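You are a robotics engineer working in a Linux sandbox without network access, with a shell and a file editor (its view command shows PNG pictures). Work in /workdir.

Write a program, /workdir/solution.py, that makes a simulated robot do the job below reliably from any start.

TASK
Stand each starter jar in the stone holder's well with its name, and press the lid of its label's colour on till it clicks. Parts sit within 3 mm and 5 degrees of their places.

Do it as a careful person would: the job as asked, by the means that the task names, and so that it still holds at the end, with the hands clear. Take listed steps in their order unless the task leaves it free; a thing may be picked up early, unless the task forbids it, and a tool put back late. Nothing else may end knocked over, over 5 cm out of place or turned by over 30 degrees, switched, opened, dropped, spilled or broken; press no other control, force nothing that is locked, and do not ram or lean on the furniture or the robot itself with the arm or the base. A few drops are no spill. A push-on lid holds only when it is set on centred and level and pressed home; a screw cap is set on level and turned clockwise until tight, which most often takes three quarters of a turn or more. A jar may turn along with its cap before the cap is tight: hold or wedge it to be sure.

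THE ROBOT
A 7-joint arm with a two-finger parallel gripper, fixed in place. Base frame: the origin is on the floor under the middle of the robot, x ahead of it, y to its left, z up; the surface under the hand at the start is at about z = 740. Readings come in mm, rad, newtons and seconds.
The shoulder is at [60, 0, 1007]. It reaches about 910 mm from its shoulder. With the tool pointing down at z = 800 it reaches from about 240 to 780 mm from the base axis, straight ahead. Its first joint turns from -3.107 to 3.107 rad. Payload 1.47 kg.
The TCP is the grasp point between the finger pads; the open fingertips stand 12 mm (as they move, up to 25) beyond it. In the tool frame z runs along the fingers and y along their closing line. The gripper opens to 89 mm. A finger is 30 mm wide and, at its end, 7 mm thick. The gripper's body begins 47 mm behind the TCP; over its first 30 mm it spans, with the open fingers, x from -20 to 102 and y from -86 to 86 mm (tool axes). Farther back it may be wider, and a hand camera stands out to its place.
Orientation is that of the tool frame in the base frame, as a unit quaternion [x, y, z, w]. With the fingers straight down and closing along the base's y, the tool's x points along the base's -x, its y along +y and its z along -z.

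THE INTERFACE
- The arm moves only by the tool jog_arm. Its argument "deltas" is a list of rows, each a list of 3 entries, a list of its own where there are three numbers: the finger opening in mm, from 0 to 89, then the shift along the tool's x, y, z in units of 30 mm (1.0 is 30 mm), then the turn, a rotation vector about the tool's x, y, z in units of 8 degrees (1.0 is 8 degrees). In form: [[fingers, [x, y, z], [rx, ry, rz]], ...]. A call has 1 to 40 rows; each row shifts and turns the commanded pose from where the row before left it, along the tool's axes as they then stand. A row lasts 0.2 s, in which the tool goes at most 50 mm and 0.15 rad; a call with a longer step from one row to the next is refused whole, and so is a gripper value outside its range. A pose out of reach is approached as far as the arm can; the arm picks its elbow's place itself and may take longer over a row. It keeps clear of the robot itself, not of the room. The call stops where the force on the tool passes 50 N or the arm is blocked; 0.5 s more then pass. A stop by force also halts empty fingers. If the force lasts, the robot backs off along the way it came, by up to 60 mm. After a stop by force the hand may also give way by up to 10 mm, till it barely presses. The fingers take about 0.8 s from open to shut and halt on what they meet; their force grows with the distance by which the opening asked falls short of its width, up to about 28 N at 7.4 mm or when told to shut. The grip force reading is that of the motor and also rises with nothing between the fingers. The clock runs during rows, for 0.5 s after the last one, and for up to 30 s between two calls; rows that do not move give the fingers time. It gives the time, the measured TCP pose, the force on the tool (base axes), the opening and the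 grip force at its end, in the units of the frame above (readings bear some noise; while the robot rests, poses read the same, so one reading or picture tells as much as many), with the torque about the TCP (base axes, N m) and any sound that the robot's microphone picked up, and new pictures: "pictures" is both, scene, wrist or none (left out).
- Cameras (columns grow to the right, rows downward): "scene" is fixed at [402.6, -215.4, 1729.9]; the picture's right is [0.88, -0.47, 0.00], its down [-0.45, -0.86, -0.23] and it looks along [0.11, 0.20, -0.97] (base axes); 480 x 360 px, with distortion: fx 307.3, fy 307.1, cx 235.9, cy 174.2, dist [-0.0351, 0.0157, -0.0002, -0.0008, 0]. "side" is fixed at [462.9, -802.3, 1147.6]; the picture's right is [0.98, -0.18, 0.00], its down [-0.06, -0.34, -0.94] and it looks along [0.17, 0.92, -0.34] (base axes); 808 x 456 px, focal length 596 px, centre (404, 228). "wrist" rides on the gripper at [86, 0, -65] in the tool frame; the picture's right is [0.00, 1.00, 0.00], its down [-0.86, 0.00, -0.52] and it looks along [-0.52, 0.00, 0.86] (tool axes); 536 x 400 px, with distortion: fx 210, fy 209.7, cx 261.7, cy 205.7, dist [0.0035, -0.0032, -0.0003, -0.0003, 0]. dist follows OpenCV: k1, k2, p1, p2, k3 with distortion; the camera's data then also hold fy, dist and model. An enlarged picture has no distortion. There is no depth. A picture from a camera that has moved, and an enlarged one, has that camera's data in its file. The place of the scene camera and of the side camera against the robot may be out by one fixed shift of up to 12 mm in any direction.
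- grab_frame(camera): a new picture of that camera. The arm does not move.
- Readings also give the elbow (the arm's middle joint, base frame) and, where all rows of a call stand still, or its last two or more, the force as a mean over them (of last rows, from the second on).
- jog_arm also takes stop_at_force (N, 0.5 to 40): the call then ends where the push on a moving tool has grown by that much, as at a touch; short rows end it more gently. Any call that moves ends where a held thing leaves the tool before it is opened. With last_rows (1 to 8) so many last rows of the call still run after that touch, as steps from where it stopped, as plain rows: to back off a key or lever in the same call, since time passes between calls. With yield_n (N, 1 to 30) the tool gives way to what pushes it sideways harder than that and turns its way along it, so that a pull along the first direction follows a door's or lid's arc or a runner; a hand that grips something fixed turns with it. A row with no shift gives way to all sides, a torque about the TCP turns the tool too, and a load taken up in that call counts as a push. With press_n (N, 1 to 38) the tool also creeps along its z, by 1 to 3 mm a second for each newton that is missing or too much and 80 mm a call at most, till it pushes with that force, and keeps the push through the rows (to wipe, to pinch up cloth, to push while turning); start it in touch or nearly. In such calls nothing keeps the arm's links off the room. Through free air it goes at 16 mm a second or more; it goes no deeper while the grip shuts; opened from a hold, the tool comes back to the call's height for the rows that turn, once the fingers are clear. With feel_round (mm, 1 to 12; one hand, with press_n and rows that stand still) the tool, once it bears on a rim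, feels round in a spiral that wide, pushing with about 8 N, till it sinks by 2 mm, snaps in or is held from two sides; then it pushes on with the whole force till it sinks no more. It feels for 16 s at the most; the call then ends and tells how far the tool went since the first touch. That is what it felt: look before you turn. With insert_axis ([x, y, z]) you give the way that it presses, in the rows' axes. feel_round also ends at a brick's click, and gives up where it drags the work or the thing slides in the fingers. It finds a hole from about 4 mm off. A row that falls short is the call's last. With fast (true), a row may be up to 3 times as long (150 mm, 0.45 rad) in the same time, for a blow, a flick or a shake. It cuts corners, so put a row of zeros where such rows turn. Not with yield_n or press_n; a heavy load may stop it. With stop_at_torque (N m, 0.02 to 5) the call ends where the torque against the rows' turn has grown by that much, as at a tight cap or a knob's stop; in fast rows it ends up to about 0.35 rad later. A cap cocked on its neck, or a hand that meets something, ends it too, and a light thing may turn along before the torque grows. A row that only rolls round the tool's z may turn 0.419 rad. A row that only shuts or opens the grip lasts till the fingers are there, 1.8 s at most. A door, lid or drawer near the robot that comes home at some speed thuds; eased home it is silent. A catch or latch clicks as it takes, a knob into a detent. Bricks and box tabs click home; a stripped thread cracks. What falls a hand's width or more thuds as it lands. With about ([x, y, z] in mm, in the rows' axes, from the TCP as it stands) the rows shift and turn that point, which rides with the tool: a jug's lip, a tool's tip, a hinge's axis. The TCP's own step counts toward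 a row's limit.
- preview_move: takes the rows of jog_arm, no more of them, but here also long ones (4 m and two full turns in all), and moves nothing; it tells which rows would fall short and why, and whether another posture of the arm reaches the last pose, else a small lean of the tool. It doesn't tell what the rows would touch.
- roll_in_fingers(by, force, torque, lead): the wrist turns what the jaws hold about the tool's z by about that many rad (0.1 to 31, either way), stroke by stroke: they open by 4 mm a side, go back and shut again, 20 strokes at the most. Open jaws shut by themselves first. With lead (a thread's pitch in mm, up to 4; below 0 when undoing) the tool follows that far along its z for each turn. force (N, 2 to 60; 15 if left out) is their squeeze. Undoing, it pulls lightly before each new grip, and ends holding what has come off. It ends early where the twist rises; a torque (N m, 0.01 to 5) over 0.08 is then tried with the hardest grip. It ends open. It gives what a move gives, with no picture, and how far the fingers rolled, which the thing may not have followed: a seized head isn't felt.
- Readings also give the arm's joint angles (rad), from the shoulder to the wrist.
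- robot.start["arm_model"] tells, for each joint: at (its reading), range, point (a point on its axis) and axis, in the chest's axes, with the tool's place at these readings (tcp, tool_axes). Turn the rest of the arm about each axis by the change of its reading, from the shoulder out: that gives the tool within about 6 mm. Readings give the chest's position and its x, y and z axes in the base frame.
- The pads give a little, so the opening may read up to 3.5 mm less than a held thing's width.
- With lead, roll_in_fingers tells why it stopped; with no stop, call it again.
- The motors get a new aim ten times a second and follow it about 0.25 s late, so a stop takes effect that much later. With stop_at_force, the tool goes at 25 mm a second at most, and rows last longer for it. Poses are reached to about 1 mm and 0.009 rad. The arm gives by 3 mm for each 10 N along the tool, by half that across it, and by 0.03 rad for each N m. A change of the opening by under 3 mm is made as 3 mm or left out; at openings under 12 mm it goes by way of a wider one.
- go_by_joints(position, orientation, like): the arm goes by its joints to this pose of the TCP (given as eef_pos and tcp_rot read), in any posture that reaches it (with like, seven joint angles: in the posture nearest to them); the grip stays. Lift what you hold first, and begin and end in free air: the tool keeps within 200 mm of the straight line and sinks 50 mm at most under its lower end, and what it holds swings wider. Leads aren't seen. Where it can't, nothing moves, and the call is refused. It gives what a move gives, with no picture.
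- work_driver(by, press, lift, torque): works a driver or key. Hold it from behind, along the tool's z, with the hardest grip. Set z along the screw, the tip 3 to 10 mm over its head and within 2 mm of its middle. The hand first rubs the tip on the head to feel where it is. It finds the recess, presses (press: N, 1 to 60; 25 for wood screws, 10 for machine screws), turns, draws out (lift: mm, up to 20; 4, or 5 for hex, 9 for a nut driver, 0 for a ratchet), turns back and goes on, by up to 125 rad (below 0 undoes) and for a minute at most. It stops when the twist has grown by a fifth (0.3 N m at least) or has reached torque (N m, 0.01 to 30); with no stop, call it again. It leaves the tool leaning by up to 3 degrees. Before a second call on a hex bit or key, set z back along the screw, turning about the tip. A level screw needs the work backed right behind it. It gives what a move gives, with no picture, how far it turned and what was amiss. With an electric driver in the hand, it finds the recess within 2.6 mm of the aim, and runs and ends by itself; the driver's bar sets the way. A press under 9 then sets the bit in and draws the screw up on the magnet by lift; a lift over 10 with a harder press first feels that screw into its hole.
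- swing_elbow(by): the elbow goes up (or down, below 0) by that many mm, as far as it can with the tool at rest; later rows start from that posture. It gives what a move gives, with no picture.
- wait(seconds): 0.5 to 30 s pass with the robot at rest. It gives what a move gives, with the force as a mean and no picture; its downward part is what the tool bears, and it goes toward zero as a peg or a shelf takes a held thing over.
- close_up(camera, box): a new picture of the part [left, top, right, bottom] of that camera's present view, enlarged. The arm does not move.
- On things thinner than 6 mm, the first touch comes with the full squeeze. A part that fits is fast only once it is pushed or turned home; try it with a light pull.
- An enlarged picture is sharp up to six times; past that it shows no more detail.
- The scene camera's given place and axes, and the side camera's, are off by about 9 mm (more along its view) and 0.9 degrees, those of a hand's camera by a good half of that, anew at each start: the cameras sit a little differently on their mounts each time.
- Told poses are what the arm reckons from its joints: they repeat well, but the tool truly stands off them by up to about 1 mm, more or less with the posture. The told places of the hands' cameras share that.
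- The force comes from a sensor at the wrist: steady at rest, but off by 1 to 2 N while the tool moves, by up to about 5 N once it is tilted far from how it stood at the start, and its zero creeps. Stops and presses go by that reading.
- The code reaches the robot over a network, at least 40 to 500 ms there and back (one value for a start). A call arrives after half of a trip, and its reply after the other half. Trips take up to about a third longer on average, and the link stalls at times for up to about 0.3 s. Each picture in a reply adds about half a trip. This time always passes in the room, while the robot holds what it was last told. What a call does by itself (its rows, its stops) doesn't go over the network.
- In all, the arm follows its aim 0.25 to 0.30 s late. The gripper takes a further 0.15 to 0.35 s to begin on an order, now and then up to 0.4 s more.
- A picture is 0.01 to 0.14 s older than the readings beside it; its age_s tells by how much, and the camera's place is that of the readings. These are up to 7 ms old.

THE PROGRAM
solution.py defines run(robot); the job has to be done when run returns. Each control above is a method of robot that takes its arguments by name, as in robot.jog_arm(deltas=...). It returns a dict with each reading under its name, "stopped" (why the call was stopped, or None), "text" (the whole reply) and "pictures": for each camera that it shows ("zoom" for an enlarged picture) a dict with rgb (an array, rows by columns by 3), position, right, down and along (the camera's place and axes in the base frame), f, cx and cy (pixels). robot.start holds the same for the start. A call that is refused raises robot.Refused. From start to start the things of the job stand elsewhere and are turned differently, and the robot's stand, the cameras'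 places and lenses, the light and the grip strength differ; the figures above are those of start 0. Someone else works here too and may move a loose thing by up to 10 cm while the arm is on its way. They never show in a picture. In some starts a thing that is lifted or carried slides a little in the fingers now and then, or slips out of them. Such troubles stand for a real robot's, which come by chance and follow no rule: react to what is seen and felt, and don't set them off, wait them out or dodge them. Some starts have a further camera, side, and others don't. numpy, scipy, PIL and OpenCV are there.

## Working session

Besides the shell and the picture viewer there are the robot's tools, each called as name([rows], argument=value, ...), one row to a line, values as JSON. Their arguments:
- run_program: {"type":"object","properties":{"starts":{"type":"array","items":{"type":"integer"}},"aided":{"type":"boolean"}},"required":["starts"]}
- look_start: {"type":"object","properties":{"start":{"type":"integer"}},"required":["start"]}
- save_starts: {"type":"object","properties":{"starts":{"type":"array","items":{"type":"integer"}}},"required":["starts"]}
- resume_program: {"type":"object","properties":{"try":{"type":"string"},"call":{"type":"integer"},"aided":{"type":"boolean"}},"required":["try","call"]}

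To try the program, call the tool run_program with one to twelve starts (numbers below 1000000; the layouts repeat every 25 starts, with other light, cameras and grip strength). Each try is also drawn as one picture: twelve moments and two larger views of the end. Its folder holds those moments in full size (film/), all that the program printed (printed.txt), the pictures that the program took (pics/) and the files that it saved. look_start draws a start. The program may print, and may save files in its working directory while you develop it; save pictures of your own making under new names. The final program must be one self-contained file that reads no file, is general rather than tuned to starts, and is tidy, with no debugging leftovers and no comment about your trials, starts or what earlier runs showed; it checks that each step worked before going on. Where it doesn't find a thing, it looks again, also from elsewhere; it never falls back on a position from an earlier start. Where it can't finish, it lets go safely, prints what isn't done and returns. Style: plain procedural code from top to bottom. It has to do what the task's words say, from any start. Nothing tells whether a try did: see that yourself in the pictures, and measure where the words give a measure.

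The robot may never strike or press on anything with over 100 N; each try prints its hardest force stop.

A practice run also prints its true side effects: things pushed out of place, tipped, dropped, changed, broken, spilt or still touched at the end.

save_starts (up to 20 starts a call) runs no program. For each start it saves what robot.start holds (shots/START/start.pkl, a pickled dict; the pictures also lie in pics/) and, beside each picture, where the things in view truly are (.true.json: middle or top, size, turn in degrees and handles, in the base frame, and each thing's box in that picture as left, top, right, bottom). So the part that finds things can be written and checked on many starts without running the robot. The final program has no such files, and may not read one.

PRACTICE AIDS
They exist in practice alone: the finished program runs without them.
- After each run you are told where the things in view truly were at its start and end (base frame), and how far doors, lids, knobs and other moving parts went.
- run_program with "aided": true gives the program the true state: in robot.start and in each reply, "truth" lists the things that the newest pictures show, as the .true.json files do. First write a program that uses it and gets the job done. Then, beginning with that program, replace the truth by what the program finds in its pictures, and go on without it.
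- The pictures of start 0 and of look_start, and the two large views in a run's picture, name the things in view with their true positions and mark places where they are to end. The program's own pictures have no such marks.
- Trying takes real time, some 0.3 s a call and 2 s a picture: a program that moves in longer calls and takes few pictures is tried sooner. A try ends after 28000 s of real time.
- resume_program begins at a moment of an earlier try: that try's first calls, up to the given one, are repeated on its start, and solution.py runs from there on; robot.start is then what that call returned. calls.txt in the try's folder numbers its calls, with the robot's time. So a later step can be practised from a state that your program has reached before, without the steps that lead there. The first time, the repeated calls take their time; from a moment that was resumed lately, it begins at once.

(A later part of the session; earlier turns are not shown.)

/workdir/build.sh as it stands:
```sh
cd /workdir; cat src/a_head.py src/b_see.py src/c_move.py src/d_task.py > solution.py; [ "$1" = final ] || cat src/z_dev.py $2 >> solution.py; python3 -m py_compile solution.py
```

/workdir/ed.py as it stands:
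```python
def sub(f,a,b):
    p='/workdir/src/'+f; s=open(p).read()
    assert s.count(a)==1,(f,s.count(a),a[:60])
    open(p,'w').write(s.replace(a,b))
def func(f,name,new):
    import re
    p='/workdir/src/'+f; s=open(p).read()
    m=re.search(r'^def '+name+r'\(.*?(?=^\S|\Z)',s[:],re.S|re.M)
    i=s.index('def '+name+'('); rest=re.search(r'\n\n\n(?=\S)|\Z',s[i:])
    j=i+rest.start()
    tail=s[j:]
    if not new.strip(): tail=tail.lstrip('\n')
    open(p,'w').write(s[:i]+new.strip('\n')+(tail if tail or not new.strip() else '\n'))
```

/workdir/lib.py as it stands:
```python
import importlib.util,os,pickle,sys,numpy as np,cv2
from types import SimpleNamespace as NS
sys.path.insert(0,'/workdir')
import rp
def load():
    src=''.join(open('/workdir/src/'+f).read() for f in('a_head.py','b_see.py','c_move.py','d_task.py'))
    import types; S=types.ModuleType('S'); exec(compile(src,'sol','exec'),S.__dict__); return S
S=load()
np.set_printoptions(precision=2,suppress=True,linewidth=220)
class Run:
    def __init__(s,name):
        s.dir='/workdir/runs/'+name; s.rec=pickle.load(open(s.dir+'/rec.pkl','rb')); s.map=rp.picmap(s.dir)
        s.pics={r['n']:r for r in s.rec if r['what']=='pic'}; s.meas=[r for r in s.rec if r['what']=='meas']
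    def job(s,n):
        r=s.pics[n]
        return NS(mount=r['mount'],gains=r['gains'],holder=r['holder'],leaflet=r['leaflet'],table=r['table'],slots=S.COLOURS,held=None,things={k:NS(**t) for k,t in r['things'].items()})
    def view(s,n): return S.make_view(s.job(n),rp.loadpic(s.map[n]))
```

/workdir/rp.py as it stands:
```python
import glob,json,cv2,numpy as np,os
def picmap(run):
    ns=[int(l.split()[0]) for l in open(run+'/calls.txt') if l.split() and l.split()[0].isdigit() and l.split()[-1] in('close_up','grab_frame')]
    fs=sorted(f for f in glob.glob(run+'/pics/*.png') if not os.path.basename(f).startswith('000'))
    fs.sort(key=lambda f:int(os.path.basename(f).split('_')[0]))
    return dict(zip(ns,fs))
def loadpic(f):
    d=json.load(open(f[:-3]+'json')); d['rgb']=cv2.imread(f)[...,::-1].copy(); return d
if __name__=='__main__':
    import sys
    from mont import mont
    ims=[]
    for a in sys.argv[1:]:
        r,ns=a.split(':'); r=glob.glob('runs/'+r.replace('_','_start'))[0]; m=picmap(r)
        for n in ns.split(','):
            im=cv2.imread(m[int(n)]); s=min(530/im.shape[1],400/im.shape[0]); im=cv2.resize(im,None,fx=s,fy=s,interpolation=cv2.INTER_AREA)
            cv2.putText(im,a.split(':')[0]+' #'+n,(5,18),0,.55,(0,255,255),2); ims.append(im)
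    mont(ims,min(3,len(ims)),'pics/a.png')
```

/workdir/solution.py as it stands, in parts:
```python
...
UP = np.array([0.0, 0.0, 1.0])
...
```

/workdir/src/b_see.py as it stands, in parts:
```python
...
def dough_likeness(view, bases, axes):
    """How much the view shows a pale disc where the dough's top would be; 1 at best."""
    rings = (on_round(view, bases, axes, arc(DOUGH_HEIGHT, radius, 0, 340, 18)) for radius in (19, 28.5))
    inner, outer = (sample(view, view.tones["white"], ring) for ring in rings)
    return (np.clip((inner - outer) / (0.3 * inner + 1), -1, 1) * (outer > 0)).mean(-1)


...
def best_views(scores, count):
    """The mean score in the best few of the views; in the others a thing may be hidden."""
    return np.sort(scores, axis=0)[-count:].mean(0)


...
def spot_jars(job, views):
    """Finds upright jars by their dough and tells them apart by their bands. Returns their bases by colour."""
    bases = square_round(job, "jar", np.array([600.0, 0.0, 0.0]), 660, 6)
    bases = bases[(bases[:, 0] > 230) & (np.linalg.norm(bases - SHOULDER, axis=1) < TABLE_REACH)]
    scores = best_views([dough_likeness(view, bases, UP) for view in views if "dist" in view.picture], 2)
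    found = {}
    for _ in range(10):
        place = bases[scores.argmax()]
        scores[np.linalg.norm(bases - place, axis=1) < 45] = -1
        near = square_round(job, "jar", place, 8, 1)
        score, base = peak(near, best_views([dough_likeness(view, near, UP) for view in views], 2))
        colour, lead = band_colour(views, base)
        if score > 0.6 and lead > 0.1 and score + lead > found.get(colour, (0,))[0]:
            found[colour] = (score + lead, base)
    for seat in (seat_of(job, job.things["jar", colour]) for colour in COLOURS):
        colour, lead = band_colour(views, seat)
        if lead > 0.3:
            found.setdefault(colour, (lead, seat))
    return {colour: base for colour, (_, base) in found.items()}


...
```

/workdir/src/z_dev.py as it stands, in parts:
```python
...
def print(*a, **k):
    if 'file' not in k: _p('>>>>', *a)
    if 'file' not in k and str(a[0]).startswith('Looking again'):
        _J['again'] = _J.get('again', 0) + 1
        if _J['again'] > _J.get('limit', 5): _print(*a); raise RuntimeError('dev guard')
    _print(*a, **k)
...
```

```bash
cd /workdir; cat chk.py; python3 chk.py; for s in 26 33 32 35 36 34; do echo "== $s"; grep -n -B9 -A1 '>>>> Looking' runs/023_start$s/dev.txt | grep -v find_route | cut -c1-190; grep '!!' runs/023_start$s/dev.txt | cut -c1-150; done
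```

```text
# names used but never defined, and functions never used
import ast,builtins,sys
src=open('solution.py').read().split('# ================= development')[0]; t=ast.parse(src)
defs=set(dir(builtins)); used=[]
for n in ast.walk(t):
    if isinstance(n,(ast.FunctionDef,ast.ClassDef)): defs.add(n.name)
    elif isinstance(n,ast.arg): defs.add(n.arg)
    elif isinstance(n,ast.alias): defs.add(n.asname or n.name)
    elif isinstance(n,ast.ExceptHandler) and n.name: defs.add(n.name)
    elif isinstance(n,ast.Name): (used.append if isinstance(n.ctx,ast.Load) else defs.add)(n.id)
print('undefined',set(used)-defs)
top={n.name for n in t.body if isinstance(n,ast.FunctionDef)}|{x.id for n in t.body if isinstance(n,ast.Assign) for x in ast.walk(n) if isinstance(x,ast.Name) and isinstance(x.ctx,ast.Store)}
print('unused',top-set(used)-{'run'}); print('long',[i+1 for i,l in enumerate(src.split('\n')) if len(l)>120], len(src.split('\n')),'lines')
undefined set()
unused set()
long [] 1457 lines
== 26
158-#108 t223.7 jog20 p[690.9, 250.7, 843.5] F[1.0, -0.2, 0.2] w77.6 q[ 0.2  0.9  0.3  1.1 -0.2  1.2  0.1] 
159-   #109 meas yellow lid True [100  97] base[691.5 251.  739.5] hand[  0.6  -0.2 103.8] ax[ 0.  -0.  57.3] d52.00 err[-0.5  2.  -0.5] tt0
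160-   locate True 
161-#110 t225.5 jog1 p[691.8, 250.1, 843.7] F[0.8, -0.2, 0.2] w77.6 q[ 0.2  0.9  0.3  1.1 -0.2  1.2  0.1] 
162-   !! #111 TRUTH yellow lid [692.0, 249.0, 748.0] -> [751.0, 287.0, 748.0] tilt 0
163-#111 t230.4 jog20 stop5 p[691.4, 251.2, 762.5] F[0.8, 0.1, 0.1] w77.6 q[ 0.2  1.   0.3  1.1 -0.2  1.   0.1] 
164-   #112 meas yellow lid False [0 0] base[691.5 251.  739.5] hand[ 0.   0.7 23.6] ax[ 0.  -0.  57.3] d52.00 err[-59.5 -36.   -0.5] tt0
165-#113 t232.5 jog2 p[691.7, 251.0, 763.4] F[0.82, 0.04, 0.07] w77.6 q[ 0.2  1.   0.3  1.1 -0.2  1.   0.1] 
166-#114 t234.2 jog4 p[691.7, 251.2, 823.4] F[0.5, -0.3, -0.4] w77.6 q[ 0.2  0.9  0.3  1.1 -0.2  1.1  0.1] 
167:>>>> Looking again: the fingers did not get round the yellow lid.
   !! #111 TRUTH yellow lid [692.0, 249.0, 748.0] -> [751.0, 287.0, 748.0] tilt 0
== 33
149-#101 t166.3 jog11 p[603.2, 207.3, 844.0] F[-0.2, 0.0, 0.1] w77.5 q[ 0.2  0.5  0.2  1.7 -0.2  0.9  0.1] 
150-   #102 meas yellow lid True [100 100] base[604.  206.3 738.9] hand[ -0.    0.3 105. ] ax[ 0.   0.  57.3] d52.00 err[ 0.  -0.7 -1.1] tt0
151-   locate True 
152-#103 t167.2 jog1 p[604.2, 206.3, 843.2] F[-0.3, 0.1, 0.2] w77.5 q[ 0.2  0.5  0.2  1.7 -0.2  0.9  0.1] 
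153-   !! #104 TRUTH yellow lid [604.0, 207.0, 748.0] -> [657.0, 280.0, 748.0] tilt 0
154-#104 t171.8 jog20 stop5 p[604.3, 206.4, 762.9] F[-0.4, -0.1, 0.0] w77.5 q[ 0.2  0.7  0.2  1.8 -0.2  0.8  0.1] 
155-   #105 meas yellow lid False [0 0] base[604.  206.3 738.9] hand[-0.2 -1.2 23.6] ax[ 0.   0.  57.3] d52.00 err[-53.  -73.7  -1.1] tt0
156-#106 t172.9 jog2 p[604.3, 206.4, 763.2] F[-0.33, -0.09, 0.07] w77.5 q[ 0.2  0.7  0.2  1.8 -0.2  0.8  0.1] 
157-#107 t174.4 jog4 p[604.3, 206.3, 823.5] F[-0.3, 0.0, -0.1] w77.5 q[ 0.2  0.5  0.2  1.7 -0.2  0.9  0.1] 
158:>>>> Looking again: the fingers did not get round the yellow lid.
   !! #104 TRUTH yellow lid [604.0, 207.0, 748.0] -> [657.0, 280.0, 748.0] tilt 0
== 32
88-#61 t128.3 jog4 p[639.2, 29.9, 872.8] F[-0.1, -0.2, 0.4] w63.9 q[-0.1  0.5  0.2  1.7 -0.1  1.  -0.6] 
89-   #62 meas spelt jar True [95 89 89] base[638.8  28.6 751.7] hand[ -0.4   0.6 121.1] ax[ 0.   0.  57.3] d58.61 err[ 0.8 -0.4 -0.3] tt0
90-   locate True 
91-   choose_grasp barley jar rank0 [788.1 215.8 799.8  16.5  15. ] 78.0 
93-   !! #63 TRUTH barley starter jar [791.0, 217.0, 781.0] -> [838.0, 273.0, 781.0] tilt 0
94-#63 t132.1 jog8 p[787.8, 215.9, 879.7] F[-0.6, -0.5, 0.3] w78.0 q[ 0.2  1.   0.1  0.9 -0.1  1.   0. ] 
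95-   #64 meas barley jar False [5 0 0] base[788.1 215.8 739.8] hand[-36.7  -0.5 135.7] ax[ 0.   0.  57.3] d52.00 err[-49.9 -57.2  -0.2] tt0
96-   locate False 
97:>>>> Looking again: the barley jar is not where it was.
   !! #63 TRUTH barley starter jar [791.0, 217.0, 781.0] -> [838.0, 273.0, 781.0] tilt 0
== 35
36-   spot_lid yellow 1.00 [829.1  91.9 739.5] err[-0.9 -1.1 -0.5] tt0 
37-   spot_lid green 1.00 [ 581.9 -384.7  739.5] err[-2.1 -1.7 -0.5] tt0 
38-   spot_lid blue 1.00 [552.8 -72.4 739.5] err[-1.2 -1.4 -0.5] tt0 
39-   choose_grasp rye jar rank1 [ 676.1 -586.8  799.5  -43.6   40. ] 78.0 
41-   !! #48 TRUTH rye starter jar [678.0, -586.0, 781.0] -> [582.0, -614.0, 781.0] tilt 0
42-#48 t70.1 jog18 p[675.1, -586.6, 879.0] F[-0.3, 0.2, 0.5] w78.0 q[-0.7  1.1 -0.2  0.8  0.2  0.5 -0.1] 
43-   #49 meas rye jar False [0] base[ 676.1 -586.8  739.5] hand[-87.9  -1.2 107.5] ax[ 0.   0.  57.3] d52.00 err[94.1 27.2 -0.5] tt0
44-   locate False 
45:>>>> Looking again: the rye jar is not where it was.
   !! #48 TRUTH rye starter jar [678.0, -586.0, 781.0] -> [582.0, -614.0, 781.0] tilt 0
== 36
42-#31 t63.7 jog4 p[723.6, 75.5, 871.8] F[-0.1, 0.0, -0.2] w64.3 q[-0.1  0.8  0.3  1.2 -0.2  1.2  0.1] 
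43-   #32 meas rye jar True [89 83 97] base[723.4  75.2 750.9] hand[ -0.4   1.  120.6] ax[ 0.  -0.  57.3] d50.53 err[ 1.4  0.2 -1.1] tt0
44-   locate True 
45-   choose_grasp wheat jar rank0 [ 586.1 -418.5  798.9  -38.5    0. ] 78.0 
47-   !! #33 TRUTH wheat starter jar [586.0, -415.0, 781.0] -> [516.0, -364.0, 781.0] tilt 0
48-#33 t68.8 jog15 p[587.5, -419.8, 877.8] F[-0.1, 0.1, -0.1] w78.5 q[-0.7  0.8  0.1  1.1 -0.   1.2  0. ] 
49-   #34 meas wheat jar False [9 0 0] base[ 586.1 -418.5  738.9] hand[ -2.    0.8 139.2] ax[ 0.   0.  57.3] d52.00 err[ 70.1 -54.5  -1.1] tt0
50-   locate False 
51:>>>> Looking again: the wheat jar is not where it was.
   !! #33 TRUTH wheat starter jar [586.0, -415.0, 781.0] -> [516.0, -364.0, 781.0] tilt 0
== 34
100-   !! #69 TRUTH barley starter jar [385.0, 17.0, 781.0] -> [386.0, 15.0, 781.0] tilt 0
101-#69 t131.7 jog2 p[386.7, 14.7, 800.8] F[-0.5, 0.64, 1.7] w54.0 q[ 0.  -0.1  0.   2.8 -0.   0.5  0. ] 
102-#70 t132.6 jog1 p[385.7, 14.6, 809.7] F[-0.3, 0.1, -2.1] w54.0 q[ 0.  -0.2  0.   2.8  0.   0.6  0. ] 
103-   pick_up  
105-#71 t134.6 jog38 p[387.6, 13.8, 850.1] F[0.3, -0.1, -2.1] w46.8 q[ 0.  -0.3  0.   2.7  0.   0.7 -0. ] stopped in row 5: the held thing left the tool; the commanded pose is now the measur
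106-   .. #72 TRUTH barley starter jar [386.0, 13.0, 792.0] -> [386.0, 13.0, 781.0] tilt 0
107-#72 t136.0 jog2 p[387.5, 13.8, 850.1] F[0.04, 0.08, -0.32] w64.4 q[ 0.  -0.3  0.   2.7  0.   0.7 -0. ] 
108-#73 t137.5 jog4 p[387.3, 13.7, 910.0] F[0.0, -0.1, -0.2] w64.4 q[ 0.  -0.4  0.   2.6  0.   0.9 -0. ] 
109:>>>> Looking again: the barley jar slipped out of the fingers.
   !! #69 TRUTH barley starter jar [385.0, 17.0, 781.0] -> [386.0, 15.0, 781.0] tilt 0
   !! #91 TRUTH barley starter jar [386.0, 13.0, 781.0] -> [385.0, 11.0, 781.0] tilt 0
```

save_starts(starts=[777,1501,2302,4103,9004,15005,27006,44007,80008,123409,200010,333311,450012,512313,600014,700015,812316,900017,950018,999999])

```text
shots/777: start.pkl, pics/000_scene.true.json, pics/000_wrist.true.json, pics/000_side.true.json
shots/1501: start.pkl, pics/000_scene.true.json, pics/000_wrist.true.json, pics/000_side.true.json
shots/2302: start.pkl, pics/000_scene.true.json, pics/000_wrist.true.json, pics/000_side.true.json
shots/4103: start.pkl, pics/000_scene.true.json, pics/000_wrist.true.json, pics/000_side.true.json
shots/9004: start.pkl, pics/000_scene.true.json, pics/000_wrist.true.json, pics/000_side.true.json
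shots/15005: start.pkl, pics/000_scene.true.json, pics/000_wrist.true.json, pics/000_side.true.json
shots/27006: start.pkl, pics/000_scene.true.json, pics/000_wrist.true.json, pics/000_side.true.json
shots/44007: start.pkl, pics/000_scene.true.json, pics/000_wrist.true.json, pics/000_side.true.json
shots/80008: start.pkl, pics/000_scene.true.json, pics/000_wrist.true.json, pics/000_side.true.json
shots/123409: start.pkl, pics/000_scene.true.json, pics/000_wrist.true.json, pics/000_side.true.json
shots/200010: start.pkl, pics/000_scene.true.json, pics/000_wrist.true.json, pics/000_side.true.json
shots/333311: start.pkl, pics/000_scene.true.json, pics/000_wrist.true.json, pics/000_side.true.json
shots/450012: start.pkl, pics/000_scene.true.json, pics/000_wrist.true.json, pics/000_side.true.json
shots/512313: start.pkl, pics/000_scene.true.json, pics/000_wrist.true.json, pics/000_side.true.json
shots/600014: start.pkl, pics/000_scene.true.json, pics/000_wrist.true.json, pics/000_side.true.json
shots/700015: start.pkl, pics/000_scene.true.json, pics/000_wrist.true.json, pics/000_side.true.json
shots/812316: start.pkl, pics/000_scene.true.json, pics/000_wrist.true.json, pics/000_side.true.json
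shots/900017: start.pkl, pics/000_scene.true.json, pics/000_wrist.true.json, pics/000_side.true.json
shots/950018: start.pkl, pics/000_scene.true.json, pics/000_wrist.true.json, pics/000_side.true.json
shots/999999: start.pkl, pics/000_scene.true.json, pics/000_wrist.true.json, pics/000_side.true.json
```

```bash
cd /workdir && python3 - <<'E'
from lib import *
import glob,json
from scipy.spatial.transform import Rotation as Rt
rows=[]
for d in sorted(glob.glob('shots/*'),key=lambda p:int(p.split('/')[1])):
    s=pickle.load(open(d+'/start.pkl','rb')); w=s['pictures']['wrist']; A=Rt.from_quat(s['tcp_rot']).as_matrix()
    loc=(np.array(w['position'])-s['eef_pos'])@A; ax=A.T@np.column_stack([w['right'],w['down'],w['along']])
    T=json.load(open(glob.glob(d+'/pics/000_scene.true.json')[0]))['things']
    h=[t for t in T if 'holder' in t['name']]
    rows.append([int(d.split('/')[1]),*(loc-S.CAMERA_PLACE),np.abs(ax-S.CAMERA_AXES).max()*1e3,w['f'],'dist' in w,*w['rgb'].shape[:2],*s['chest position'],*s['eef_pos'],h[0]['foot_top_z'][0] if h else np.nan,len(s['pictures'])])
R=np.array(rows,float); print('start dx dy dz dax f dist h w chest3 eef3 table ncam'); print(np.nanmin(R,0)); print(np.nanmax(R,0))
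E
```

```text
start dx dy dz dax f dist h w chest3 eef3 table ncam
[   0.     -1.03   -1.17   -0.4     0.3   210.      1.    400.    536.     -0.3    -0.3  1006.8   268.9  -345.3   990.9   740.      3.  ]
[999999.        0.8       0.87      0.4       2.9     210.        1.      400.      536.        0.1       0.3    1007.2     493.7     365.6    1097.7     740.        3.  ]
```

```bash
cd /workdir && PYTHONPATH=. python3 - <<'E'
from ed import *
sub('b_see.py','''    scores = best_views([dough_likeness(view, bases, UP) for view in views if "dist" in view.picture], 2)
''','''    whole = [view for view in views if view.picture["f"] < 1.2 * job.lens["f"]]
    scores = best_views([dough_likeness(view, bases, UP) for view in whole], 2)
''')
E
sh build.sh final; python3 chk.py; grep -n "open(\|truth\|pickle\|dev\b\|print(" solution.py; grep -n "#" solution.py; md5sum solution.py; cp solution.py final_v1.py
```

```text
undefined set()
unused set()
long [] 1456 lines
1398:            print(f"Looking again: {trouble}.")
1449:        print(f"Stopping: {trouble}.")
1453:        print(f"The hand could not be taken away: {trouble}.")
1455:    print("Not in place: " + ", ".join(undone) + "." if undone else "All jars stand in their wells with their lids on.")
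22:# The parts. Heights count from a part's underside.
34:# The robot.
48:# Where a part is aimed, attempt by attempt, along the hand's heading and across it.
51:# Where the hand looks from, as azimuth, radius, height over the table and lean, in degrees and mm.
116:# ---------------------------------------------------------------- pictures
195:# ---------------------------------------------------------------- fitting outlines to edges
248:# ---------------------------------------------------------------- the holder and the leaflet
403:# ---------------------------------------------------------------- jars and lids
527:# ---------------------------------------------------------------- searching the table
675:# ---------------------------------------------------------------- room for the hand
793:# ---------------------------------------------------------------- moving and looking
904:# ---------------------------------------------------------------- finding things
1070:# ---------------------------------------------------------------- choosing poses
1181:# ---------------------------------------------------------------- taking and setting down
1243:# ---------------------------------------------------------------- seating jars and lids
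1355:# ---------------------------------------------------------------- the job
a2b6823b271cd99fe435016cb977cfd2  solution.py
```

run_program(starts=[1100,2201,3302,4403,5504,6605,7706,8807,9908,11009,12110,13211])

```text
start 1100: the program ran to its end; ended at 275 s after 164 calls; force stops 0; side effects: none; picture: runs/025_start1100/film.png
truly, at the start (base frame, mm): jar holder middle [701.0, 61.0, 756.0], turned -84.0 degrees; rye starter jar middle [411.0, -241.0, 781.0], turned -78.0 degrees; wheat starter jar middle [622.0, -337.0, 781.0], turned 107.0 degrees; spelt starter jar middle [672.0, 353.0, 781.0], turned -53.0 degrees; barley starter jar middle [566.0, 106.0, 781.0], turned -128.0 degrees; red lid middle [393.0, 164.0, 748.0], turned 79.0 degrees; yellow lid middle [515.0, 329.0, 748.0], turned 114.0 degrees; green lid middle [563.0, -32.0, 748.0], turned 12.0 degrees; blue lid middle [596.0, -192.0, 748.0], turned -12.0 degrees
truly, at the end (base frame, mm): jar holder middle [701.0, 61.0, 756.0], turned -84.0 degrees; rye starter jar middle [699.0, 184.0, 793.0], turned -28.0 degrees; wheat starter jar middle [708.0, 102.0, 793.0], turned -164.0 degrees; spelt starter jar middle [716.0, 22.0, 793.0], turned -131.0 degrees; barley starter jar middle [727.0, -60.0, 793.0], turned 165.0 degrees; red lid middle [699.0, 184.0, 830.0], turned 110.0 degrees; yellow lid middle [708.0, 102.0, 830.0], turned 137.0 degrees; green lid middle [716.0, 22.0, 830.0], turned -35.0 degrees; blue lid middle [727.0, -60.0, 830.0], turned -36.0 degrees
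All jars stand in their wells with their lids on.

start 2201: the program ran to its end; ended at 341 s after 176 calls; force stops 0; side effects: none; picture: runs/025_start2201/film.png
truly, at the start (base frame, mm): jar holder middle [706.0, -62.0, 756.0], turned -94.0 degrees; rye starter jar middle [655.0, -324.0, 781.0], turned 155.0 degrees; wheat starter jar middle [551.0, -302.0, 781.0], turned 110.0 degrees; spelt starter jar middle [416.0, 118.0, 781.0], turned 134.0 degrees; barley starter jar middle [472.0, 19.0, 781.0], turned -150.0 degrees; red lid middle [527.0, 135.0, 748.0], turned -131.0 degrees; yellow lid middle [692.0, 249.0, 748.0], turned -157.0 degrees; green lid middle [663.0, -432.0, 748.0], turned 26.0 degrees; blue lid middle [520.0, -99.0, 748.0], turned -29.0 degrees
truly, at the end (base frame, mm): jar holder middle [706.0, -62.0, 756.0], turned -94.0 degrees; rye starter jar middle [725.0, 59.0, 793.0], turned -167.0 degrees; wheat starter jar middle [720.0, -22.0, 793.0], turned -169.0 degrees; spelt starter jar middle [715.0, -103.0, 793.0], turned 56.0 degrees; barley starter jar middle [711.0, -186.0, 793.0], turned 149.0 degrees; red lid middle [725.0, 59.0, 830.0], turned -92.0 degrees; yellow lid middle [720.0, -22.0, 830.0], turned -113.0 degrees; green lid middle [715.0, -103.0, 830.0], turned 0.0 degrees; blue lid middle [711.0, -186.0, 830.0], turned -77.0 degrees
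Looking again: the fingers did not get round the blue lid.
All jars stand in their wells with their lids on.

start 3302: the program ran to its end; ended at 343 s after 199 calls; force stops 0; side effects: none; picture: runs/025_start3302/film.png
truly, at the start (base frame, mm): jar holder middle [599.0, -25.0, 756.0], turned -177.0 degrees; rye starter jar middle [701.0, -248.0, 781.0], turned -150.0 degrees; wheat starter jar middle [634.0, -370.0, 781.0], turned 44.0 degrees; spelt starter jar middle [618.0, 121.0, 781.0], turned 68.0 degrees; barley starter jar middle [799.0, 303.0, 781.0], turned -65.0 degrees; red lid middle [527.0, 181.0, 748.0], turned -149.0 degrees; yellow lid middle [654.0, 343.0, 748.0], turned 57.0 degrees; green lid middle [844.0, -339.0, 748.0], turned -116.0 degrees; blue lid middle [584.0, -273.0, 748.0], turned -167.0 degrees
truly, at the end (base frame, mm): jar holder middle [599.0, -25.0, 756.0], turned -177.0 degrees; rye starter jar middle [723.0, -30.0, 793.0], turned -132.0 degrees; wheat starter jar middle [642.0, -35.0, 793.0], turned 75.0 degrees; spelt starter jar middle [559.0, -39.0, 793.0], turned 51.0 degrees; barley starter jar middle [477.0, -43.0, 793.0], turned -94.0 degrees; red lid middle [723.0, -30.0, 830.0], turned -173.0 degrees; yellow lid middle [642.0, -35.0, 830.0], turned 24.0 degrees; green lid middle [559.0, -39.0, 830.0], turned -148.0 degrees; blue lid middle [477.0, -43.0, 830.0], turned -145.0 degrees
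All jars stand in their wells with their lids on.

start 4403: the program ran to its end; ended at 341 s after 198 calls; force stops 0; side effects: none; picture: runs/025_start4403/film.png
truly, at the start (base frame, mm): jar holder middle [653.0, 251.0, 756.0], turned -92.0 degrees; rye starter jar middle [516.0, 70.0, 781.0], turned -82.0 degrees; wheat starter jar middle [688.0, 15.0, 781.0], turned -98.0 degrees; spelt starter jar middle [492.0, 271.0, 781.0], turned -66.0 degrees; barley starter jar middle [467.0, 548.0, 781.0], turned 68.0 degrees; red lid middle [564.0, 535.0, 748.0], turned -61.0 degrees; yellow lid middle [434.0, 374.0, 748.0], turned 116.0 degrees; green lid middle [858.0, -32.0, 748.0], turned -139.0 degrees; blue lid middle [398.0, 43.0, 748.0], turned -172.0 degrees
truly, at the end (base frame, mm): jar holder middle [653.0, 251.0, 756.0], turned -92.0 degrees; rye starter jar middle [667.0, 373.0, 793.0], turned -59.0 degrees; wheat starter jar middle [666.0, 292.0, 793.0], turned -44.0 degrees; spelt starter jar middle [663.0, 210.0, 793.0], turned -49.0 degrees; barley starter jar middle [662.0, 127.0, 793.0], turned 67.0 degrees; red lid middle [667.0, 373.0, 830.0], turned -56.0 degrees; yellow lid middle [666.0, 292.0, 830.0], turned 127.0 degrees; green lid middle [663.0, 210.0, 830.0], turned -76.0 degrees; blue lid middle [662.0, 127.0, 830.0], turned -127.0 degrees
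All jars stand in their wells with their lids on.

start 5504: the program ran to its end; ended at 340 s after 151 calls; force stops 0; side effects: none; picture: runs/025_start5504/film.png
truly, at the start (base frame, mm): jar holder middle [680.0, 50.0, 756.0], turned -90.0 degrees; rye starter jar middle [741.0, -202.0, 781.0], turned 96.0 degrees; wheat starter jar middle [596.0, -194.0, 781.0], turned 49.0 degrees; spelt starter jar middle [660.0, 356.0, 781.0], turned -34.0 degrees; barley starter jar middle [483.0, 384.0, 781.0], turned -72.0 degrees; red lid middle [475.0, 159.0, 748.0], turned 114.0 degrees; yellow lid middle [752.0, 343.0, 748.0], turned 78.0 degrees; green lid middle [811.0, -110.0, 748.0], turned 8.0 degrees; blue lid middle [565.0, 42.0, 748.0], turned 0.0 degrees
truly, at the end (base frame, mm): jar holder middle [680.0, 50.0, 756.0], turned -90.0 degrees; rye starter jar middle [693.0, 172.0, 793.0], turned 127.0 degrees; wheat starter jar middle [692.0, 90.0, 793.0], turned 118.0 degrees; spelt starter jar middle [691.0, 8.0, 793.0], turned -14.0 degrees; barley starter jar middle [692.0, -72.0, 793.0], turned -172.0 degrees; red lid middle [693.0, 172.0, 830.0], turned 148.0 degrees; yellow lid middle [692.0, 90.0, 830.0], turned 111.0 degrees; green lid middle [691.0, 8.0, 830.0], turned 57.0 degrees; blue lid middle [692.0, -72.0, 830.0], turned -82.0 degrees
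All jars stand in their wells with their lids on.

start 6605: the program ran to its end; ended at 566 s after 397 calls; force stops 3, the hardest at 63 N; side effects: none; picture: runs/025_start6605/film.png
truly, at the start (base frame, mm): jar holder middle [680.0, 50.0, 756.0], turned -90.0 degrees; rye starter jar middle [539.0, -163.0, 781.0], turned -48.0 degrees; wheat starter jar middle [650.0, -330.0, 781.0], turned -152.0 degrees; spelt starter jar middle [434.0, 323.0, 781.0], turned 90.0 degrees; barley starter jar middle [554.0, 437.0, 781.0], turned 113.0 degrees; red lid middle [556.0, 84.0, 748.0], turned 32.0 degrees; yellow lid middle [724.0, 317.0, 748.0], turned -4.0 degrees; green lid middle [792.0, 71.0, 748.0], turned 84.0 degrees; blue lid middle [494.0, -22.0, 748.0], turned -138.0 degrees
truly, at the end (base frame, mm): jar holder middle [680.0, 50.0, 756.0], turned -90.0 degrees; rye starter jar middle [692.0, 173.0, 793.0], turned -14.0 degrees; wheat starter jar middle [692.0, 90.0, 793.0], turned -75.0 degrees; spelt starter jar middle [692.0, 8.0, 793.0], turned 99.0 degrees; barley starter jar middle [692.0, -73.0, 793.0], turned -51.0 degrees; red lid middle [692.0, 173.0, 830.0], turned 46.0 degrees; yellow lid middle [692.0, 90.0, 830.0], turned 27.0 degrees; green lid middle [692.0, 8.0, 830.0], turned 119.0 degrees; blue lid middle [692.0, -73.0, 831.0], turned 100.0 degrees
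Looking again: the blue lid has not stayed on its seat.
Looking again: the blue lid can't be made out in the fingers.
Looking again: the arm fell short of its goal.
Looking again: the hand was stopped on its way (stopped in row 4: the force on the tool passed its limit at 63 N (the readings are from after the stop); the commanded pose is now the measured one).
Looking again: the arm fell short of its goal.
Looking again: the hand was stopped on its way (stopped in row 4: the force on the tool passed its limit at 62 N (the readings are from after the stop); the commanded pose is now the measured one).
Looking again: the arm fell short of its goal.
Looking again: the hand was stopped on its way (stopped in row 4: the force on the tool passed its limit at 56 N (the readings are from after the stop); the commanded pose is now the measured one).
Looking again: the arm fell short of its goal.
Looking again: the blue lid is not where it was.
Looking again: the blue lid is not where it was.
Looking again: the blue lid is not where it was.
Not in place: blue lid.

start 7706: the program ran to its end; ended at 444 s after 222 calls; force stops 0; side effects: none; picture: runs/025_start7706/film.png
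truly, at the start (base frame, mm): jar holder middle [680.0, -50.0, 756.0], turned -90.0 degrees; rye starter jar middle [510.0, -253.0, 781.0], turned -128.0 degrees; wheat starter jar middle [559.0, -152.0, 781.0], turned -177.0 degrees; spelt starter jar middle [617.0, 171.0, 781.0], turned 20.0 degrees; barley starter jar middle [861.0, 154.0, 781.0], turned -57.0 degrees; red lid middle [528.0, 17.0, 748.0], turned 178.0 degrees; yellow lid middle [554.0, 252.0, 748.0], turned 178.0 degrees; green lid middle [659.0, -283.0, 748.0], turned 122.0 degrees; blue lid middle [405.0, 79.0, 748.0], turned 136.0 degrees
truly, at the end (base frame, mm): jar holder middle [680.0, -50.0, 756.0], turned -90.0 degrees; rye starter jar middle [692.0, 72.0, 793.0], turned -93.0 degrees; wheat starter jar middle [692.0, -9.0, 793.0], turned -111.0 degrees; spelt starter jar middle [692.0, -91.0, 793.0], turned -105.0 degrees; barley starter jar middle [693.0, -172.0, 793.0], turned -121.0 degrees; red lid middle [692.0, 72.0, 830.0], turned -130.0 degrees; yellow lid middle [692.0, -9.0, 830.0], turned -132.0 degrees; green lid middle [692.0, -91.0, 830.0], turned 132.0 degrees; blue lid middle [693.0, -172.0, 830.0], turned 68.0 degrees
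Looking again: the yellow lid slipped out of the fingers.
All jars stand in their wells with their lids on.

start 8807: the program ran to its end; ended at 303 s after 179 calls; force stops 0; side effects: none; picture: runs/025_start8807/film.png
truly, at the start (base frame, mm): jar holder middle [646.0, -13.0, 756.0], turned 83.0 degrees; rye starter jar middle [581.0, -313.0, 781.0], turned 13.0 degrees; wheat starter jar middle [589.0, -420.0, 781.0], turned -116.0 degrees; spelt starter jar middle [409.0, 54.0, 781.0], turned 26.0 degrees; barley starter jar middle [791.0, 217.0, 781.0], turned 50.0 degrees; red lid middle [640.0, 376.0, 748.0], turned -112.0 degrees; yellow lid middle [562.0, 217.0, 748.0], turned 115.0 degrees; green lid middle [795.0, -343.0, 748.0], turned 172.0 degrees; blue lid middle [506.0, 14.0, 748.0], turned 84.0 degrees
truly, at the end (base frame, mm): jar holder middle [646.0, -13.0, 756.0], turned 83.0 degrees; rye starter jar middle [619.0, -135.0, 793.0], turned 29.0 degrees; wheat starter jar middle [629.0, -52.0, 793.0], turned -32.0 degrees; spelt starter jar middle [639.0, 28.0, 793.0], turned 68.0 degrees; barley starter jar middle [649.0, 110.0, 793.0], turned 82.0 degrees; red lid middle [619.0, -135.0, 830.0], turned 149.0 degrees; yellow lid middle [629.0, -52.0, 830.0], turned 146.0 degrees; green lid middle [639.0, 28.0, 830.0], turned -116.0 degrees; blue lid middle [649.0, 110.0, 830.0], turned 93.0 degrees
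All jars stand in their wells with their lids on.

start 9908: the program ran to its end; ended at 290 s after 159 calls; force stops 0; side effects: none; picture: runs/025_start9908/film.png
truly, at the start (base frame, mm): jar holder middle [702.0, -28.0, 756.0], turned -104.0 degrees; rye starter jar middle [516.0, -281.0, 781.0], turned 6.0 degrees; wheat starter jar middle [460.0, -51.0, 781.0], turned 165.0 degrees; spelt starter jar middle [545.0, 35.0, 781.0], turned -149.0 degrees; barley starter jar middle [749.0, 263.0, 781.0], turned -101.0 degrees; red lid middle [535.0, 124.0, 748.0], turned -179.0 degrees; yellow lid middle [604.0, 207.0, 748.0], turned 107.0 degrees; green lid middle [766.0, -296.0, 748.0], turned -67.0 degrees; blue lid middle [674.0, -279.0, 748.0], turned -52.0 degrees
truly, at the end (base frame, mm): jar holder middle [702.0, -28.0, 756.0], turned -104.0 degrees; rye starter jar middle [742.0, 89.0, 793.0], turned 48.0 degrees; wheat starter jar middle [723.0, 8.0, 793.0], turned -147.0 degrees; spelt starter jar middle [703.0, -72.0, 793.0], turned -109.0 degrees; barley starter jar middle [684.0, -150.0, 793.0], turned -86.0 degrees; red lid middle [742.0, 89.0, 830.0], turned -154.0 degrees; yellow lid middle [723.0, 8.0, 830.0], turned 126.0 degrees; green lid middle [703.0, -72.0, 830.0], turned 2.0 degrees; blue lid middle [684.0, -150.0, 830.0], turned 12.0 degrees
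All jars stand in their wells with their lids on.

start 11009: the program ran to its end; ended at 330 s after 186 calls; force stops 0; side effects: none; picture: runs/025_start11009/film.png
truly, at the start (base frame, mm): jar holder middle [674.0, -55.0, 756.0], turned -79.0 degrees; rye starter jar middle [725.0, -361.0, 781.0], turned -169.0 degrees; wheat starter jar middle [584.0, -429.0, 781.0], turned -111.0 degrees; spelt starter jar middle [633.0, 241.0, 781.0], turned -29.0 degrees; barley starter jar middle [385.0, 17.0, 781.0], turned 147.0 degrees; red lid middle [818.0, 190.0, 748.0], turned 71.0 degrees; yellow lid middle [496.0, -17.0, 748.0], turned 147.0 degrees; green lid middle [418.0, -210.0, 748.0], turned 58.0 degrees; blue lid middle [439.0, -107.0, 748.0], turned -9.0 degrees
truly, at the end (base frame, mm): jar holder middle [674.0, -55.0, 756.0], turned -79.0 degrees; rye starter jar middle [662.0, 68.0, 793.0], turned -134.0 degrees; wheat starter jar middle [679.0, -12.0, 793.0], turned 17.0 degrees; spelt starter jar middle [694.0, -92.0, 793.0], turned -90.0 degrees; barley starter jar middle [710.0, -173.0, 793.0], turned 98.0 degrees; red lid middle [662.0, 68.0, 830.0], turned 124.0 degrees; yellow lid middle [679.0, -12.0, 830.0], turned 106.0 degrees; green lid middle [694.0, -92.0, 830.0], turned 40.0 degrees; blue lid middle [710.0, -173.0, 830.0], turned -35.0 degrees
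Looking again: the wheat jar slipped out of the fingers.
All jars stand in their wells with their lids on.

start 12110: the program ran to its end; ended at 372 s after 214 calls; force stops 0; side effects: none; picture: runs/025_start12110/film.png
truly, at the start (base frame, mm): jar holder middle [716.0, -63.0, 756.0], turned -89.0 degrees; rye starter jar middle [678.0, -586.0, 781.0], turned -111.0 degrees; wheat starter jar middle [470.0, -287.0, 781.0], turned 48.0 degrees; spelt starter jar middle [582.0, 33.0, 781.0], turned 78.0 degrees; barley starter jar middle [608.0, 164.0, 781.0], turned -132.0 degrees; red lid middle [603.0, -204.0, 748.0], turned -81.0 degrees; yellow lid middle [830.0, 93.0, 748.0], turned -171.0 degrees; green lid middle [584.0, -383.0, 748.0], turned 65.0 degrees; blue lid middle [554.0, -71.0, 748.0], turned -28.0 degrees
truly, at the end (base frame, mm): jar holder middle [716.0, -63.0, 756.0], turned -89.0 degrees; rye starter jar middle [726.0, 61.0, 793.0], turned -12.0 degrees; wheat starter jar middle [727.0, -21.0, 793.0], turned 131.0 degrees; spelt starter jar middle [728.0, -103.0, 793.0], turned 36.0 degrees; barley starter jar middle [730.0, -185.0, 793.0], turned 155.0 degrees; red lid middle [726.0, 61.0, 830.0], turned -5.0 degrees; yellow lid middle [727.0, -21.0, 830.0], turned -101.0 degrees; green lid middle [728.0, -103.0, 830.0], turned 42.0 degrees; blue lid middle [730.0, -185.0, 830.0], turned -75.0 degrees
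All jars stand in their wells with their lids on.

start 13211: the program ran to its end; ended at 301 s after 170 calls; force stops 0; side effects: none; picture: runs/025_start13211/film.png
truly, at the start (base frame, mm): jar holder middle [702.0, -45.0, 756.0], turned -94.0 degrees; rye starter jar middle [432.0, -171.0, 781.0], turned -11.0 degrees; wheat starter jar middle [586.0, -415.0, 781.0], turned -108.0 degrees; spelt starter jar middle [503.0, -89.0, 781.0], turned -158.0 degrees; barley starter jar middle [546.0, 189.0, 781.0], turned -54.0 degrees; red lid middle [561.0, 43.0, 748.0], turned -58.0 degrees; yellow lid middle [727.0, 191.0, 748.0], turned -14.0 degrees; green lid middle [759.0, -286.0, 748.0], turned -179.0 degrees; blue lid middle [561.0, -183.0, 748.0], turned 80.0 degrees
truly, at the end (base frame, mm): jar holder middle [702.0, -45.0, 756.0], turned -94.0 degrees; rye starter jar middle [722.0, 77.0, 793.0], turned 30.0 degrees; wheat starter jar middle [717.0, -6.0, 793.0], turned -19.0 degrees; spelt starter jar middle [711.0, -87.0, 793.0], turned 155.0 degrees; barley starter jar middle [705.0, -169.0, 793.0], turned -132.0 degrees; red lid middle [722.0, 77.0, 830.0], turned -16.0 degrees; yellow lid middle [717.0, -6.0, 830.0], turned -10.0 degrees; green lid middle [711.0, -87.0, 830.0], turned -95.0 degrees; blue lid middle [705.0, -169.0, 830.0], turned 45.0 degrees
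All jars stand in their wells with their lids on.
```

```bash
cd /workdir && ls runs/025_start6605 runs/025_start6605/film; sed -n '150,400p' runs/025_start6605/calls.txt | tr '\n' ';' | cut -c1-6000; ls runs/025_start6605/pics | tail -5; cat rp.py
```

```text
runs/025_start6605:
calls.txt
film
film.png
pics
printed.txt
solution.py

runs/025_start6605/film:
00_0s.png
01_36s.png
02_61s.png
03_82s.png
04_111s.png
05_142s.png
06_185s.png
07_242s.png
08_304s.png
09_356s.png
10_446s.png
11_566s.png
150 257.7 s close_up;151 258.8 s jog_arm;152 258.9 s close_up;153 260.8 s jog_arm;154 263.1 s jog_arm;155 265.3 s jog_arm;156 266.8 s jog_arm;157 266.8 s close_up;158 269.9 s jog_arm;159 271.1 s go_by_joints;160 272.0 s jog_arm;161 272.1 s grab_frame;162 274.7 s jog_arm;163 274.7 s grab_frame;164 277.4 s jog_arm;165 277.4 s grab_frame;166 279.7 s jog_arm;167 279.8 s grab_frame;168 282.9 s jog_arm;169 283.0 s grab_frame;170 288.7 s jog_arm;171 288.8 s close_up;172 289.7 s jog_arm;173 294.1 s jog_arm;174 294.2 s close_up;175 296.4 s jog_arm;176 297.3 s jog_arm;177 304.2 s jog_arm;178 304.3 s close_up;179 305.2 s jog_arm;180 305.3 s close_up;181 306.1 s jog_arm;182 306.2 s close_up;183 307.1 s jog_arm;184 307.2 s close_up;185 308.1 s jog_arm;186 308.1 s close_up;187 309.0 s jog_arm;188 309.1 s close_up;189 310.4 s jog_arm;190 311.6 s jog_arm;191 311.6 s close_up;192 312.7 s jog_arm;193 312.8 s close_up;194 313.7 s jog_arm;195 313.8 s close_up;196 314.7 s jog_arm;197 314.8 s close_up;198 315.7 s jog_arm;199 315.7 s close_up;200 316.6 s jog_arm;201 316.7 s close_up;202 318.0 s jog_arm;203 319.2 s jog_arm;204 319.3 s close_up;205 320.2 s jog_arm;206 320.3 s close_up;207 321.2 s jog_arm;208 321.3 s close_up;209 322.1 s jog_arm;210 322.2 s close_up;211 323.1 s jog_arm;212 323.2 s close_up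;213 324.1 s jog_arm;214 324.1 s close_up;215 325.6 s jog_arm;216 326.8 s jog_arm;217 326.8 s close_up;218 332.3 s jog_arm;219 334.0 s jog_arm;220 336.3 s jog_arm;221 338.1 s jog_arm;222 340.3 s jog_arm;223 342.1 s jog_arm;224 344.2 s jog_arm;225 345.7 s jog_arm;226 345.8 s close_up;227 347.1 s jog_arm;228 348.7 s jog_arm;229 350.1 s jog_arm;230 353.3 s jog_arm;231 355.0 s go_by_joints;232 356.0 s jog_arm;233 356.1 s grab_frame;234 358.7 s jog_arm;235 358.8 s grab_frame;236 361.5 s jog_arm;237 361.6 s grab_frame;238 363.9 s jog_arm;239 363.9 s grab_frame;240 367.1 s jog_arm;241 367.2 s grab_frame;242 373.7 s jog_arm;243 373.8 s close_up;244 377.0 s jog_arm;245 378.0 s go_by_joints;246 379.0 s jog_arm;247 379.1 s grab_frame;248 381.7 s jog_arm;249 381.7 s grab_frame;250 384.3 s jog_arm;251 384.4 s grab_frame;252 386.6 s jog_arm;253 386.7 s grab_frame;254 389.8 s jog_arm;255 389.9 s grab_frame;256 395.3 s jog_arm;257 395.4 s grab_frame;258 395.5 s close_up;259 395.6 s close_up;260 395.7 s close_up;261 395.9 s close_up;262 398.6 s jog_arm;263 398.7 s grab_frame;264 398.8 s close_up;265 398.9 s close_up;266 399.1 s close_up;267 399.2 s close_up;268 401.7 s jog_arm;269 401.8 s grab_frame;270 401.9 s close_up;271 402.1 s close_up;272 402.2 s close_up;273 402.3 s close_up;274 404.6 s jog_arm;275 404.7 s grab_frame;276 404.8 s close_up;277 404.9 s close_up;278 405.1 s close_up;279 405.2 s close_up;280 408.2 s jog_arm;281 408.2 s grab_frame;282 408.4 s close_up;283 408.5 s close_up;284 408.6 s close_up;285 408.8 s close_up;286 421.6 s jog_arm;287 421.6 s close_up;288 424.7 s jog_arm;289 425.7 s go_by_joints;290 426.7 s jog_arm;291 426.8 s grab_frame;292 429.3 s jog_arm;293 429.4 s grab_frame;294 431.9 s jog_arm;295 432.2 s grab_frame;296 434.4 s jog_arm;297 434.5 s grab_frame;298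 437.7 s jog_arm;299 437.7 s grab_frame;300 443.0 s jog_arm;301 443.1 s grab_frame;302 443.2 s close_up;303 443.3 s close_up;304 443.5 s close_up;305 443.6 s close_up;306 446.1 s jog_arm;307 446.2 s grab_frame;308 446.4 s close_up;309 446.5 s close_up;310 446.6 s close_up;311 446.7 s close_up;312 449.3 s jog_arm;313 449.3 s grab_frame;314 449.5 s close_up;315 449.6 s close_up;316 449.7 s close_up;317 449.8 s close_up;318 452.1 s jog_arm;319 452.2 s grab_frame;320 452.3 s close_up;321 452.5 s close_up;322 452.6 s close_up;323 452.7 s close_up;324 455.7 s jog_arm;325 455.8 s grab_frame;326 455.9 s close_up;327 456.1 s close_up;328 456.2 s close_up;329 456.3 s close_up;330 467.9 s jog_arm;331 467.9 s close_up;332 471.2 s jog_arm;333 471.2 s close_up;334 474.7 s jog_arm;335 474.8 s close_up;336 480.2 s jog_arm;337 480.2 s close_up;338 484.8 s jog_arm;339 485.7 s go_by_joints;340 486.7 s jog_arm;341 486.8 s grab_frame;342 489.3 s jog_arm;343 489.4 s grab_frame;344 492.0 s jog_arm;345 492.1 s grab_frame;346 494.3 s jog_arm;347 494.4 s grab_frame;348 497.5 s jog_arm;349 497.6 s grab_frame;350 505.1 s jog_arm;351 505.2 s grab_frame;352 505.3 s close_up;353 505.4 s close_up;354 505.5 s close_up;355 505.6 s close_up;356 508.1 s jog_arm;357 508.2 s grab_frame;358 508.4 s close_up;359 508.5 s close_up;360 508.6 s close_up;361 508.7 s close_up;362 511.2 s jog_arm;363 511.3 s grab_frame;364 511.4 s close_up;365 511.5 s close_up;366 511.6 s close_up;367 511.8 s close_up;368 514.1 s jog_arm;369 514.1 s grab_frame;370 514.2 s close_up;371 514.4 s close_up;372 514.5 s close_up;373 514.6 s close_up;374 517.7 s jog_arm;375 517.7 s grab_frame;376 517.8 s close_up;377 518.0 s close_up;378 518.1 s close_up;379 518.2 s close_up;380 541.2 s jog_arm;381 541.3 s close_up;382 542.2 s jog_arm;383 546.8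 s jog_arm;384 546.9 s close_up;385 549.1 s jog_arm;386 550.0 s jog_arm;387 553.8 s jog_arm;388 553.9 s close_up;389 555.0 s jog_arm;390 555.2 s close_up;391 557.7 s jog_arm;392 559.1 s jog_arm;393 560.6 s jog_arm;394 560.6 s close_up;395 563.9 s jog_arm;396 564.0 s close_up;397 566.5 s jog_arm;
431_zoom.png
435_zoom.json
435_zoom.png
437_zoom.json
437_zoom.png
import glob,json,cv2,numpy as np,os
def picmap(run):
    ns=[int(l.split()[0]) for l in open(run+'/calls.txt') if l.split() and l.split()[0].isdigit() and l.split()[-1] in('close_up','grab_frame')]
    fs=sorted(f for f in glob.glob(run+'/pics/*.png') if not os.path.basename(f).startswith('000'))
    fs.sort(key=lambda f:int(os.path.basename(f).split('_')[0]))
    return dict(zip(ns,fs))
def loadpic(f):
    d=json.load(open(f[:-3]+'json')); d['rgb']=cv2.imread(f)[...,::-1].copy(); return d
if __name__=='__main__':
    import sys
    from mont import mont
    ims=[]
    for a in sys.argv[1:]:
        r,ns=a.split(':'); r=glob.glob('runs/'+r.replace('_','_start'))[0]; m=picmap(r)
        for n in ns.split(','):
            im=cv2.imread(m[int(n)]); s=min(530/im.shape[1],400/im.shape[0]); im=cv2.resize(im,None,fx=s,fy=s,interpolation=cv2.INTER_AREA)
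            cv2.putText(im,a.split(':')[0]+' #'+n,(5,18),0,.55,(0,255,255),2); ims.append(im)
    mont(ims,min(3,len(ims)),'pics/a.png')
```

View /workdir/runs/025_start6605/film.png

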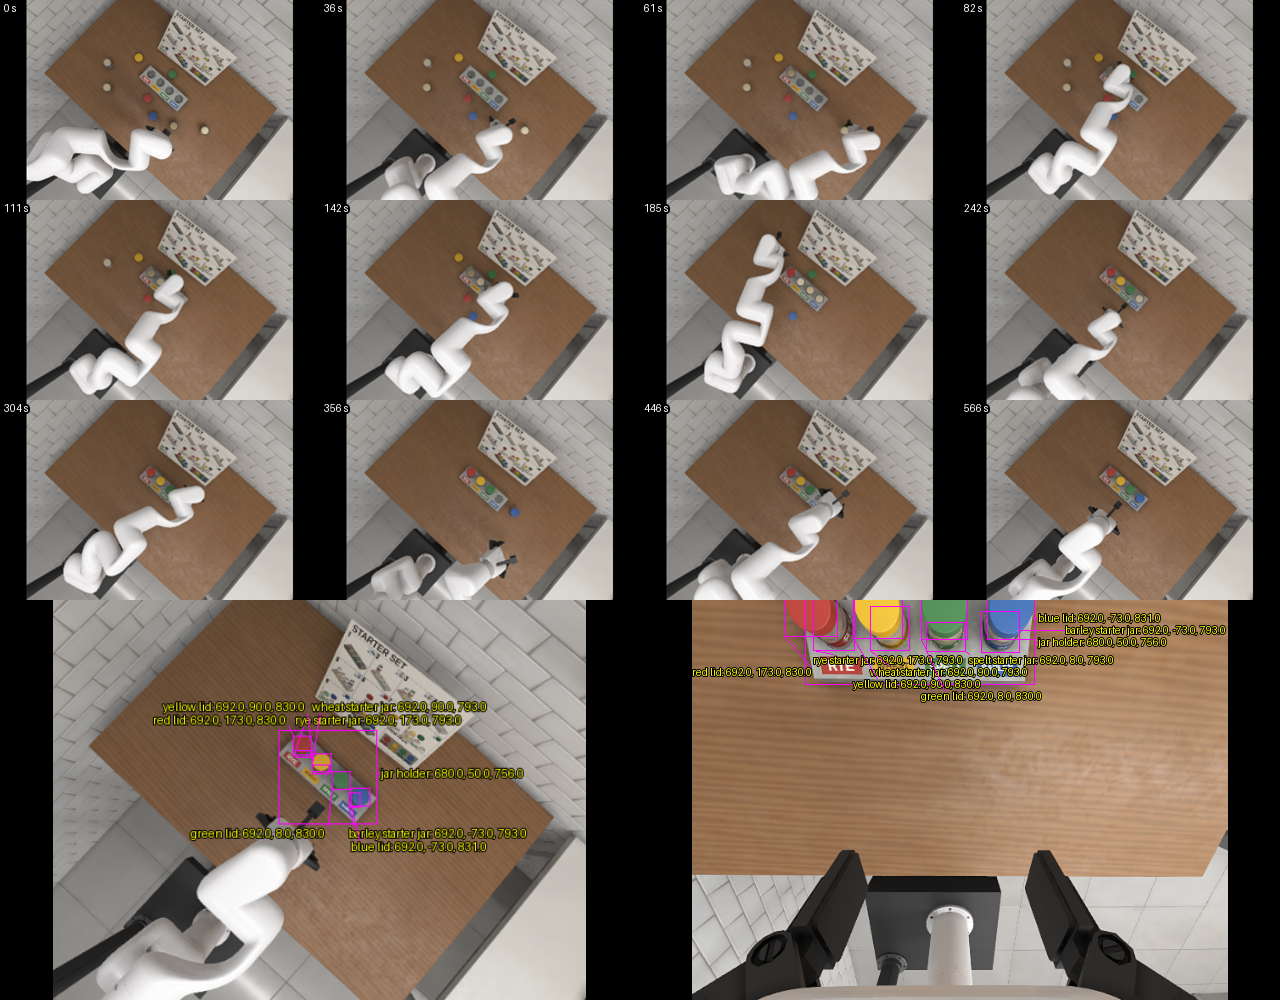

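```bash
cd /workdir && sed -n '135,150p' runs/025_start6605/calls.txt | tr '\n' ';'; python3 rp.py 025_6605:146,148,150,152,157,171,174,178,217
```

```text
135 229.5 s jog_arm;136 229.5 s close_up;137 231.5 s jog_arm;138 233.7 s jog_arm;139 235.6 s jog_arm;140 237.0 s jog_arm;141 237.1 s close_up;142 242.2 s jog_arm;143 242.3 s close_up;144 243.2 s jog_arm;145 248.0 s jog_arm;146 248.1 s close_up;147 250.3 s jog_arm;148 251.2 s jog_arm;149 257.7 s jog_arm;150 257.7 s close_up;Traceback (most recent call last):
  File "/workdir/rp.py", line 16, in <module>
    im=cv2.imread(m[int(n)]); s=min(530/im.shape[1],400/im.shape[0]); im=cv2.resize(im,None,fx=s,fy=s,interpolation=cv2.INTER_AREA)
                  ~^^^^^^^^
KeyError: 148
```

```bash
cd /workdir && python3 rp.py 025_6605:146,150,152,157,171,174,178,217,226
```

```text
(no output)
```

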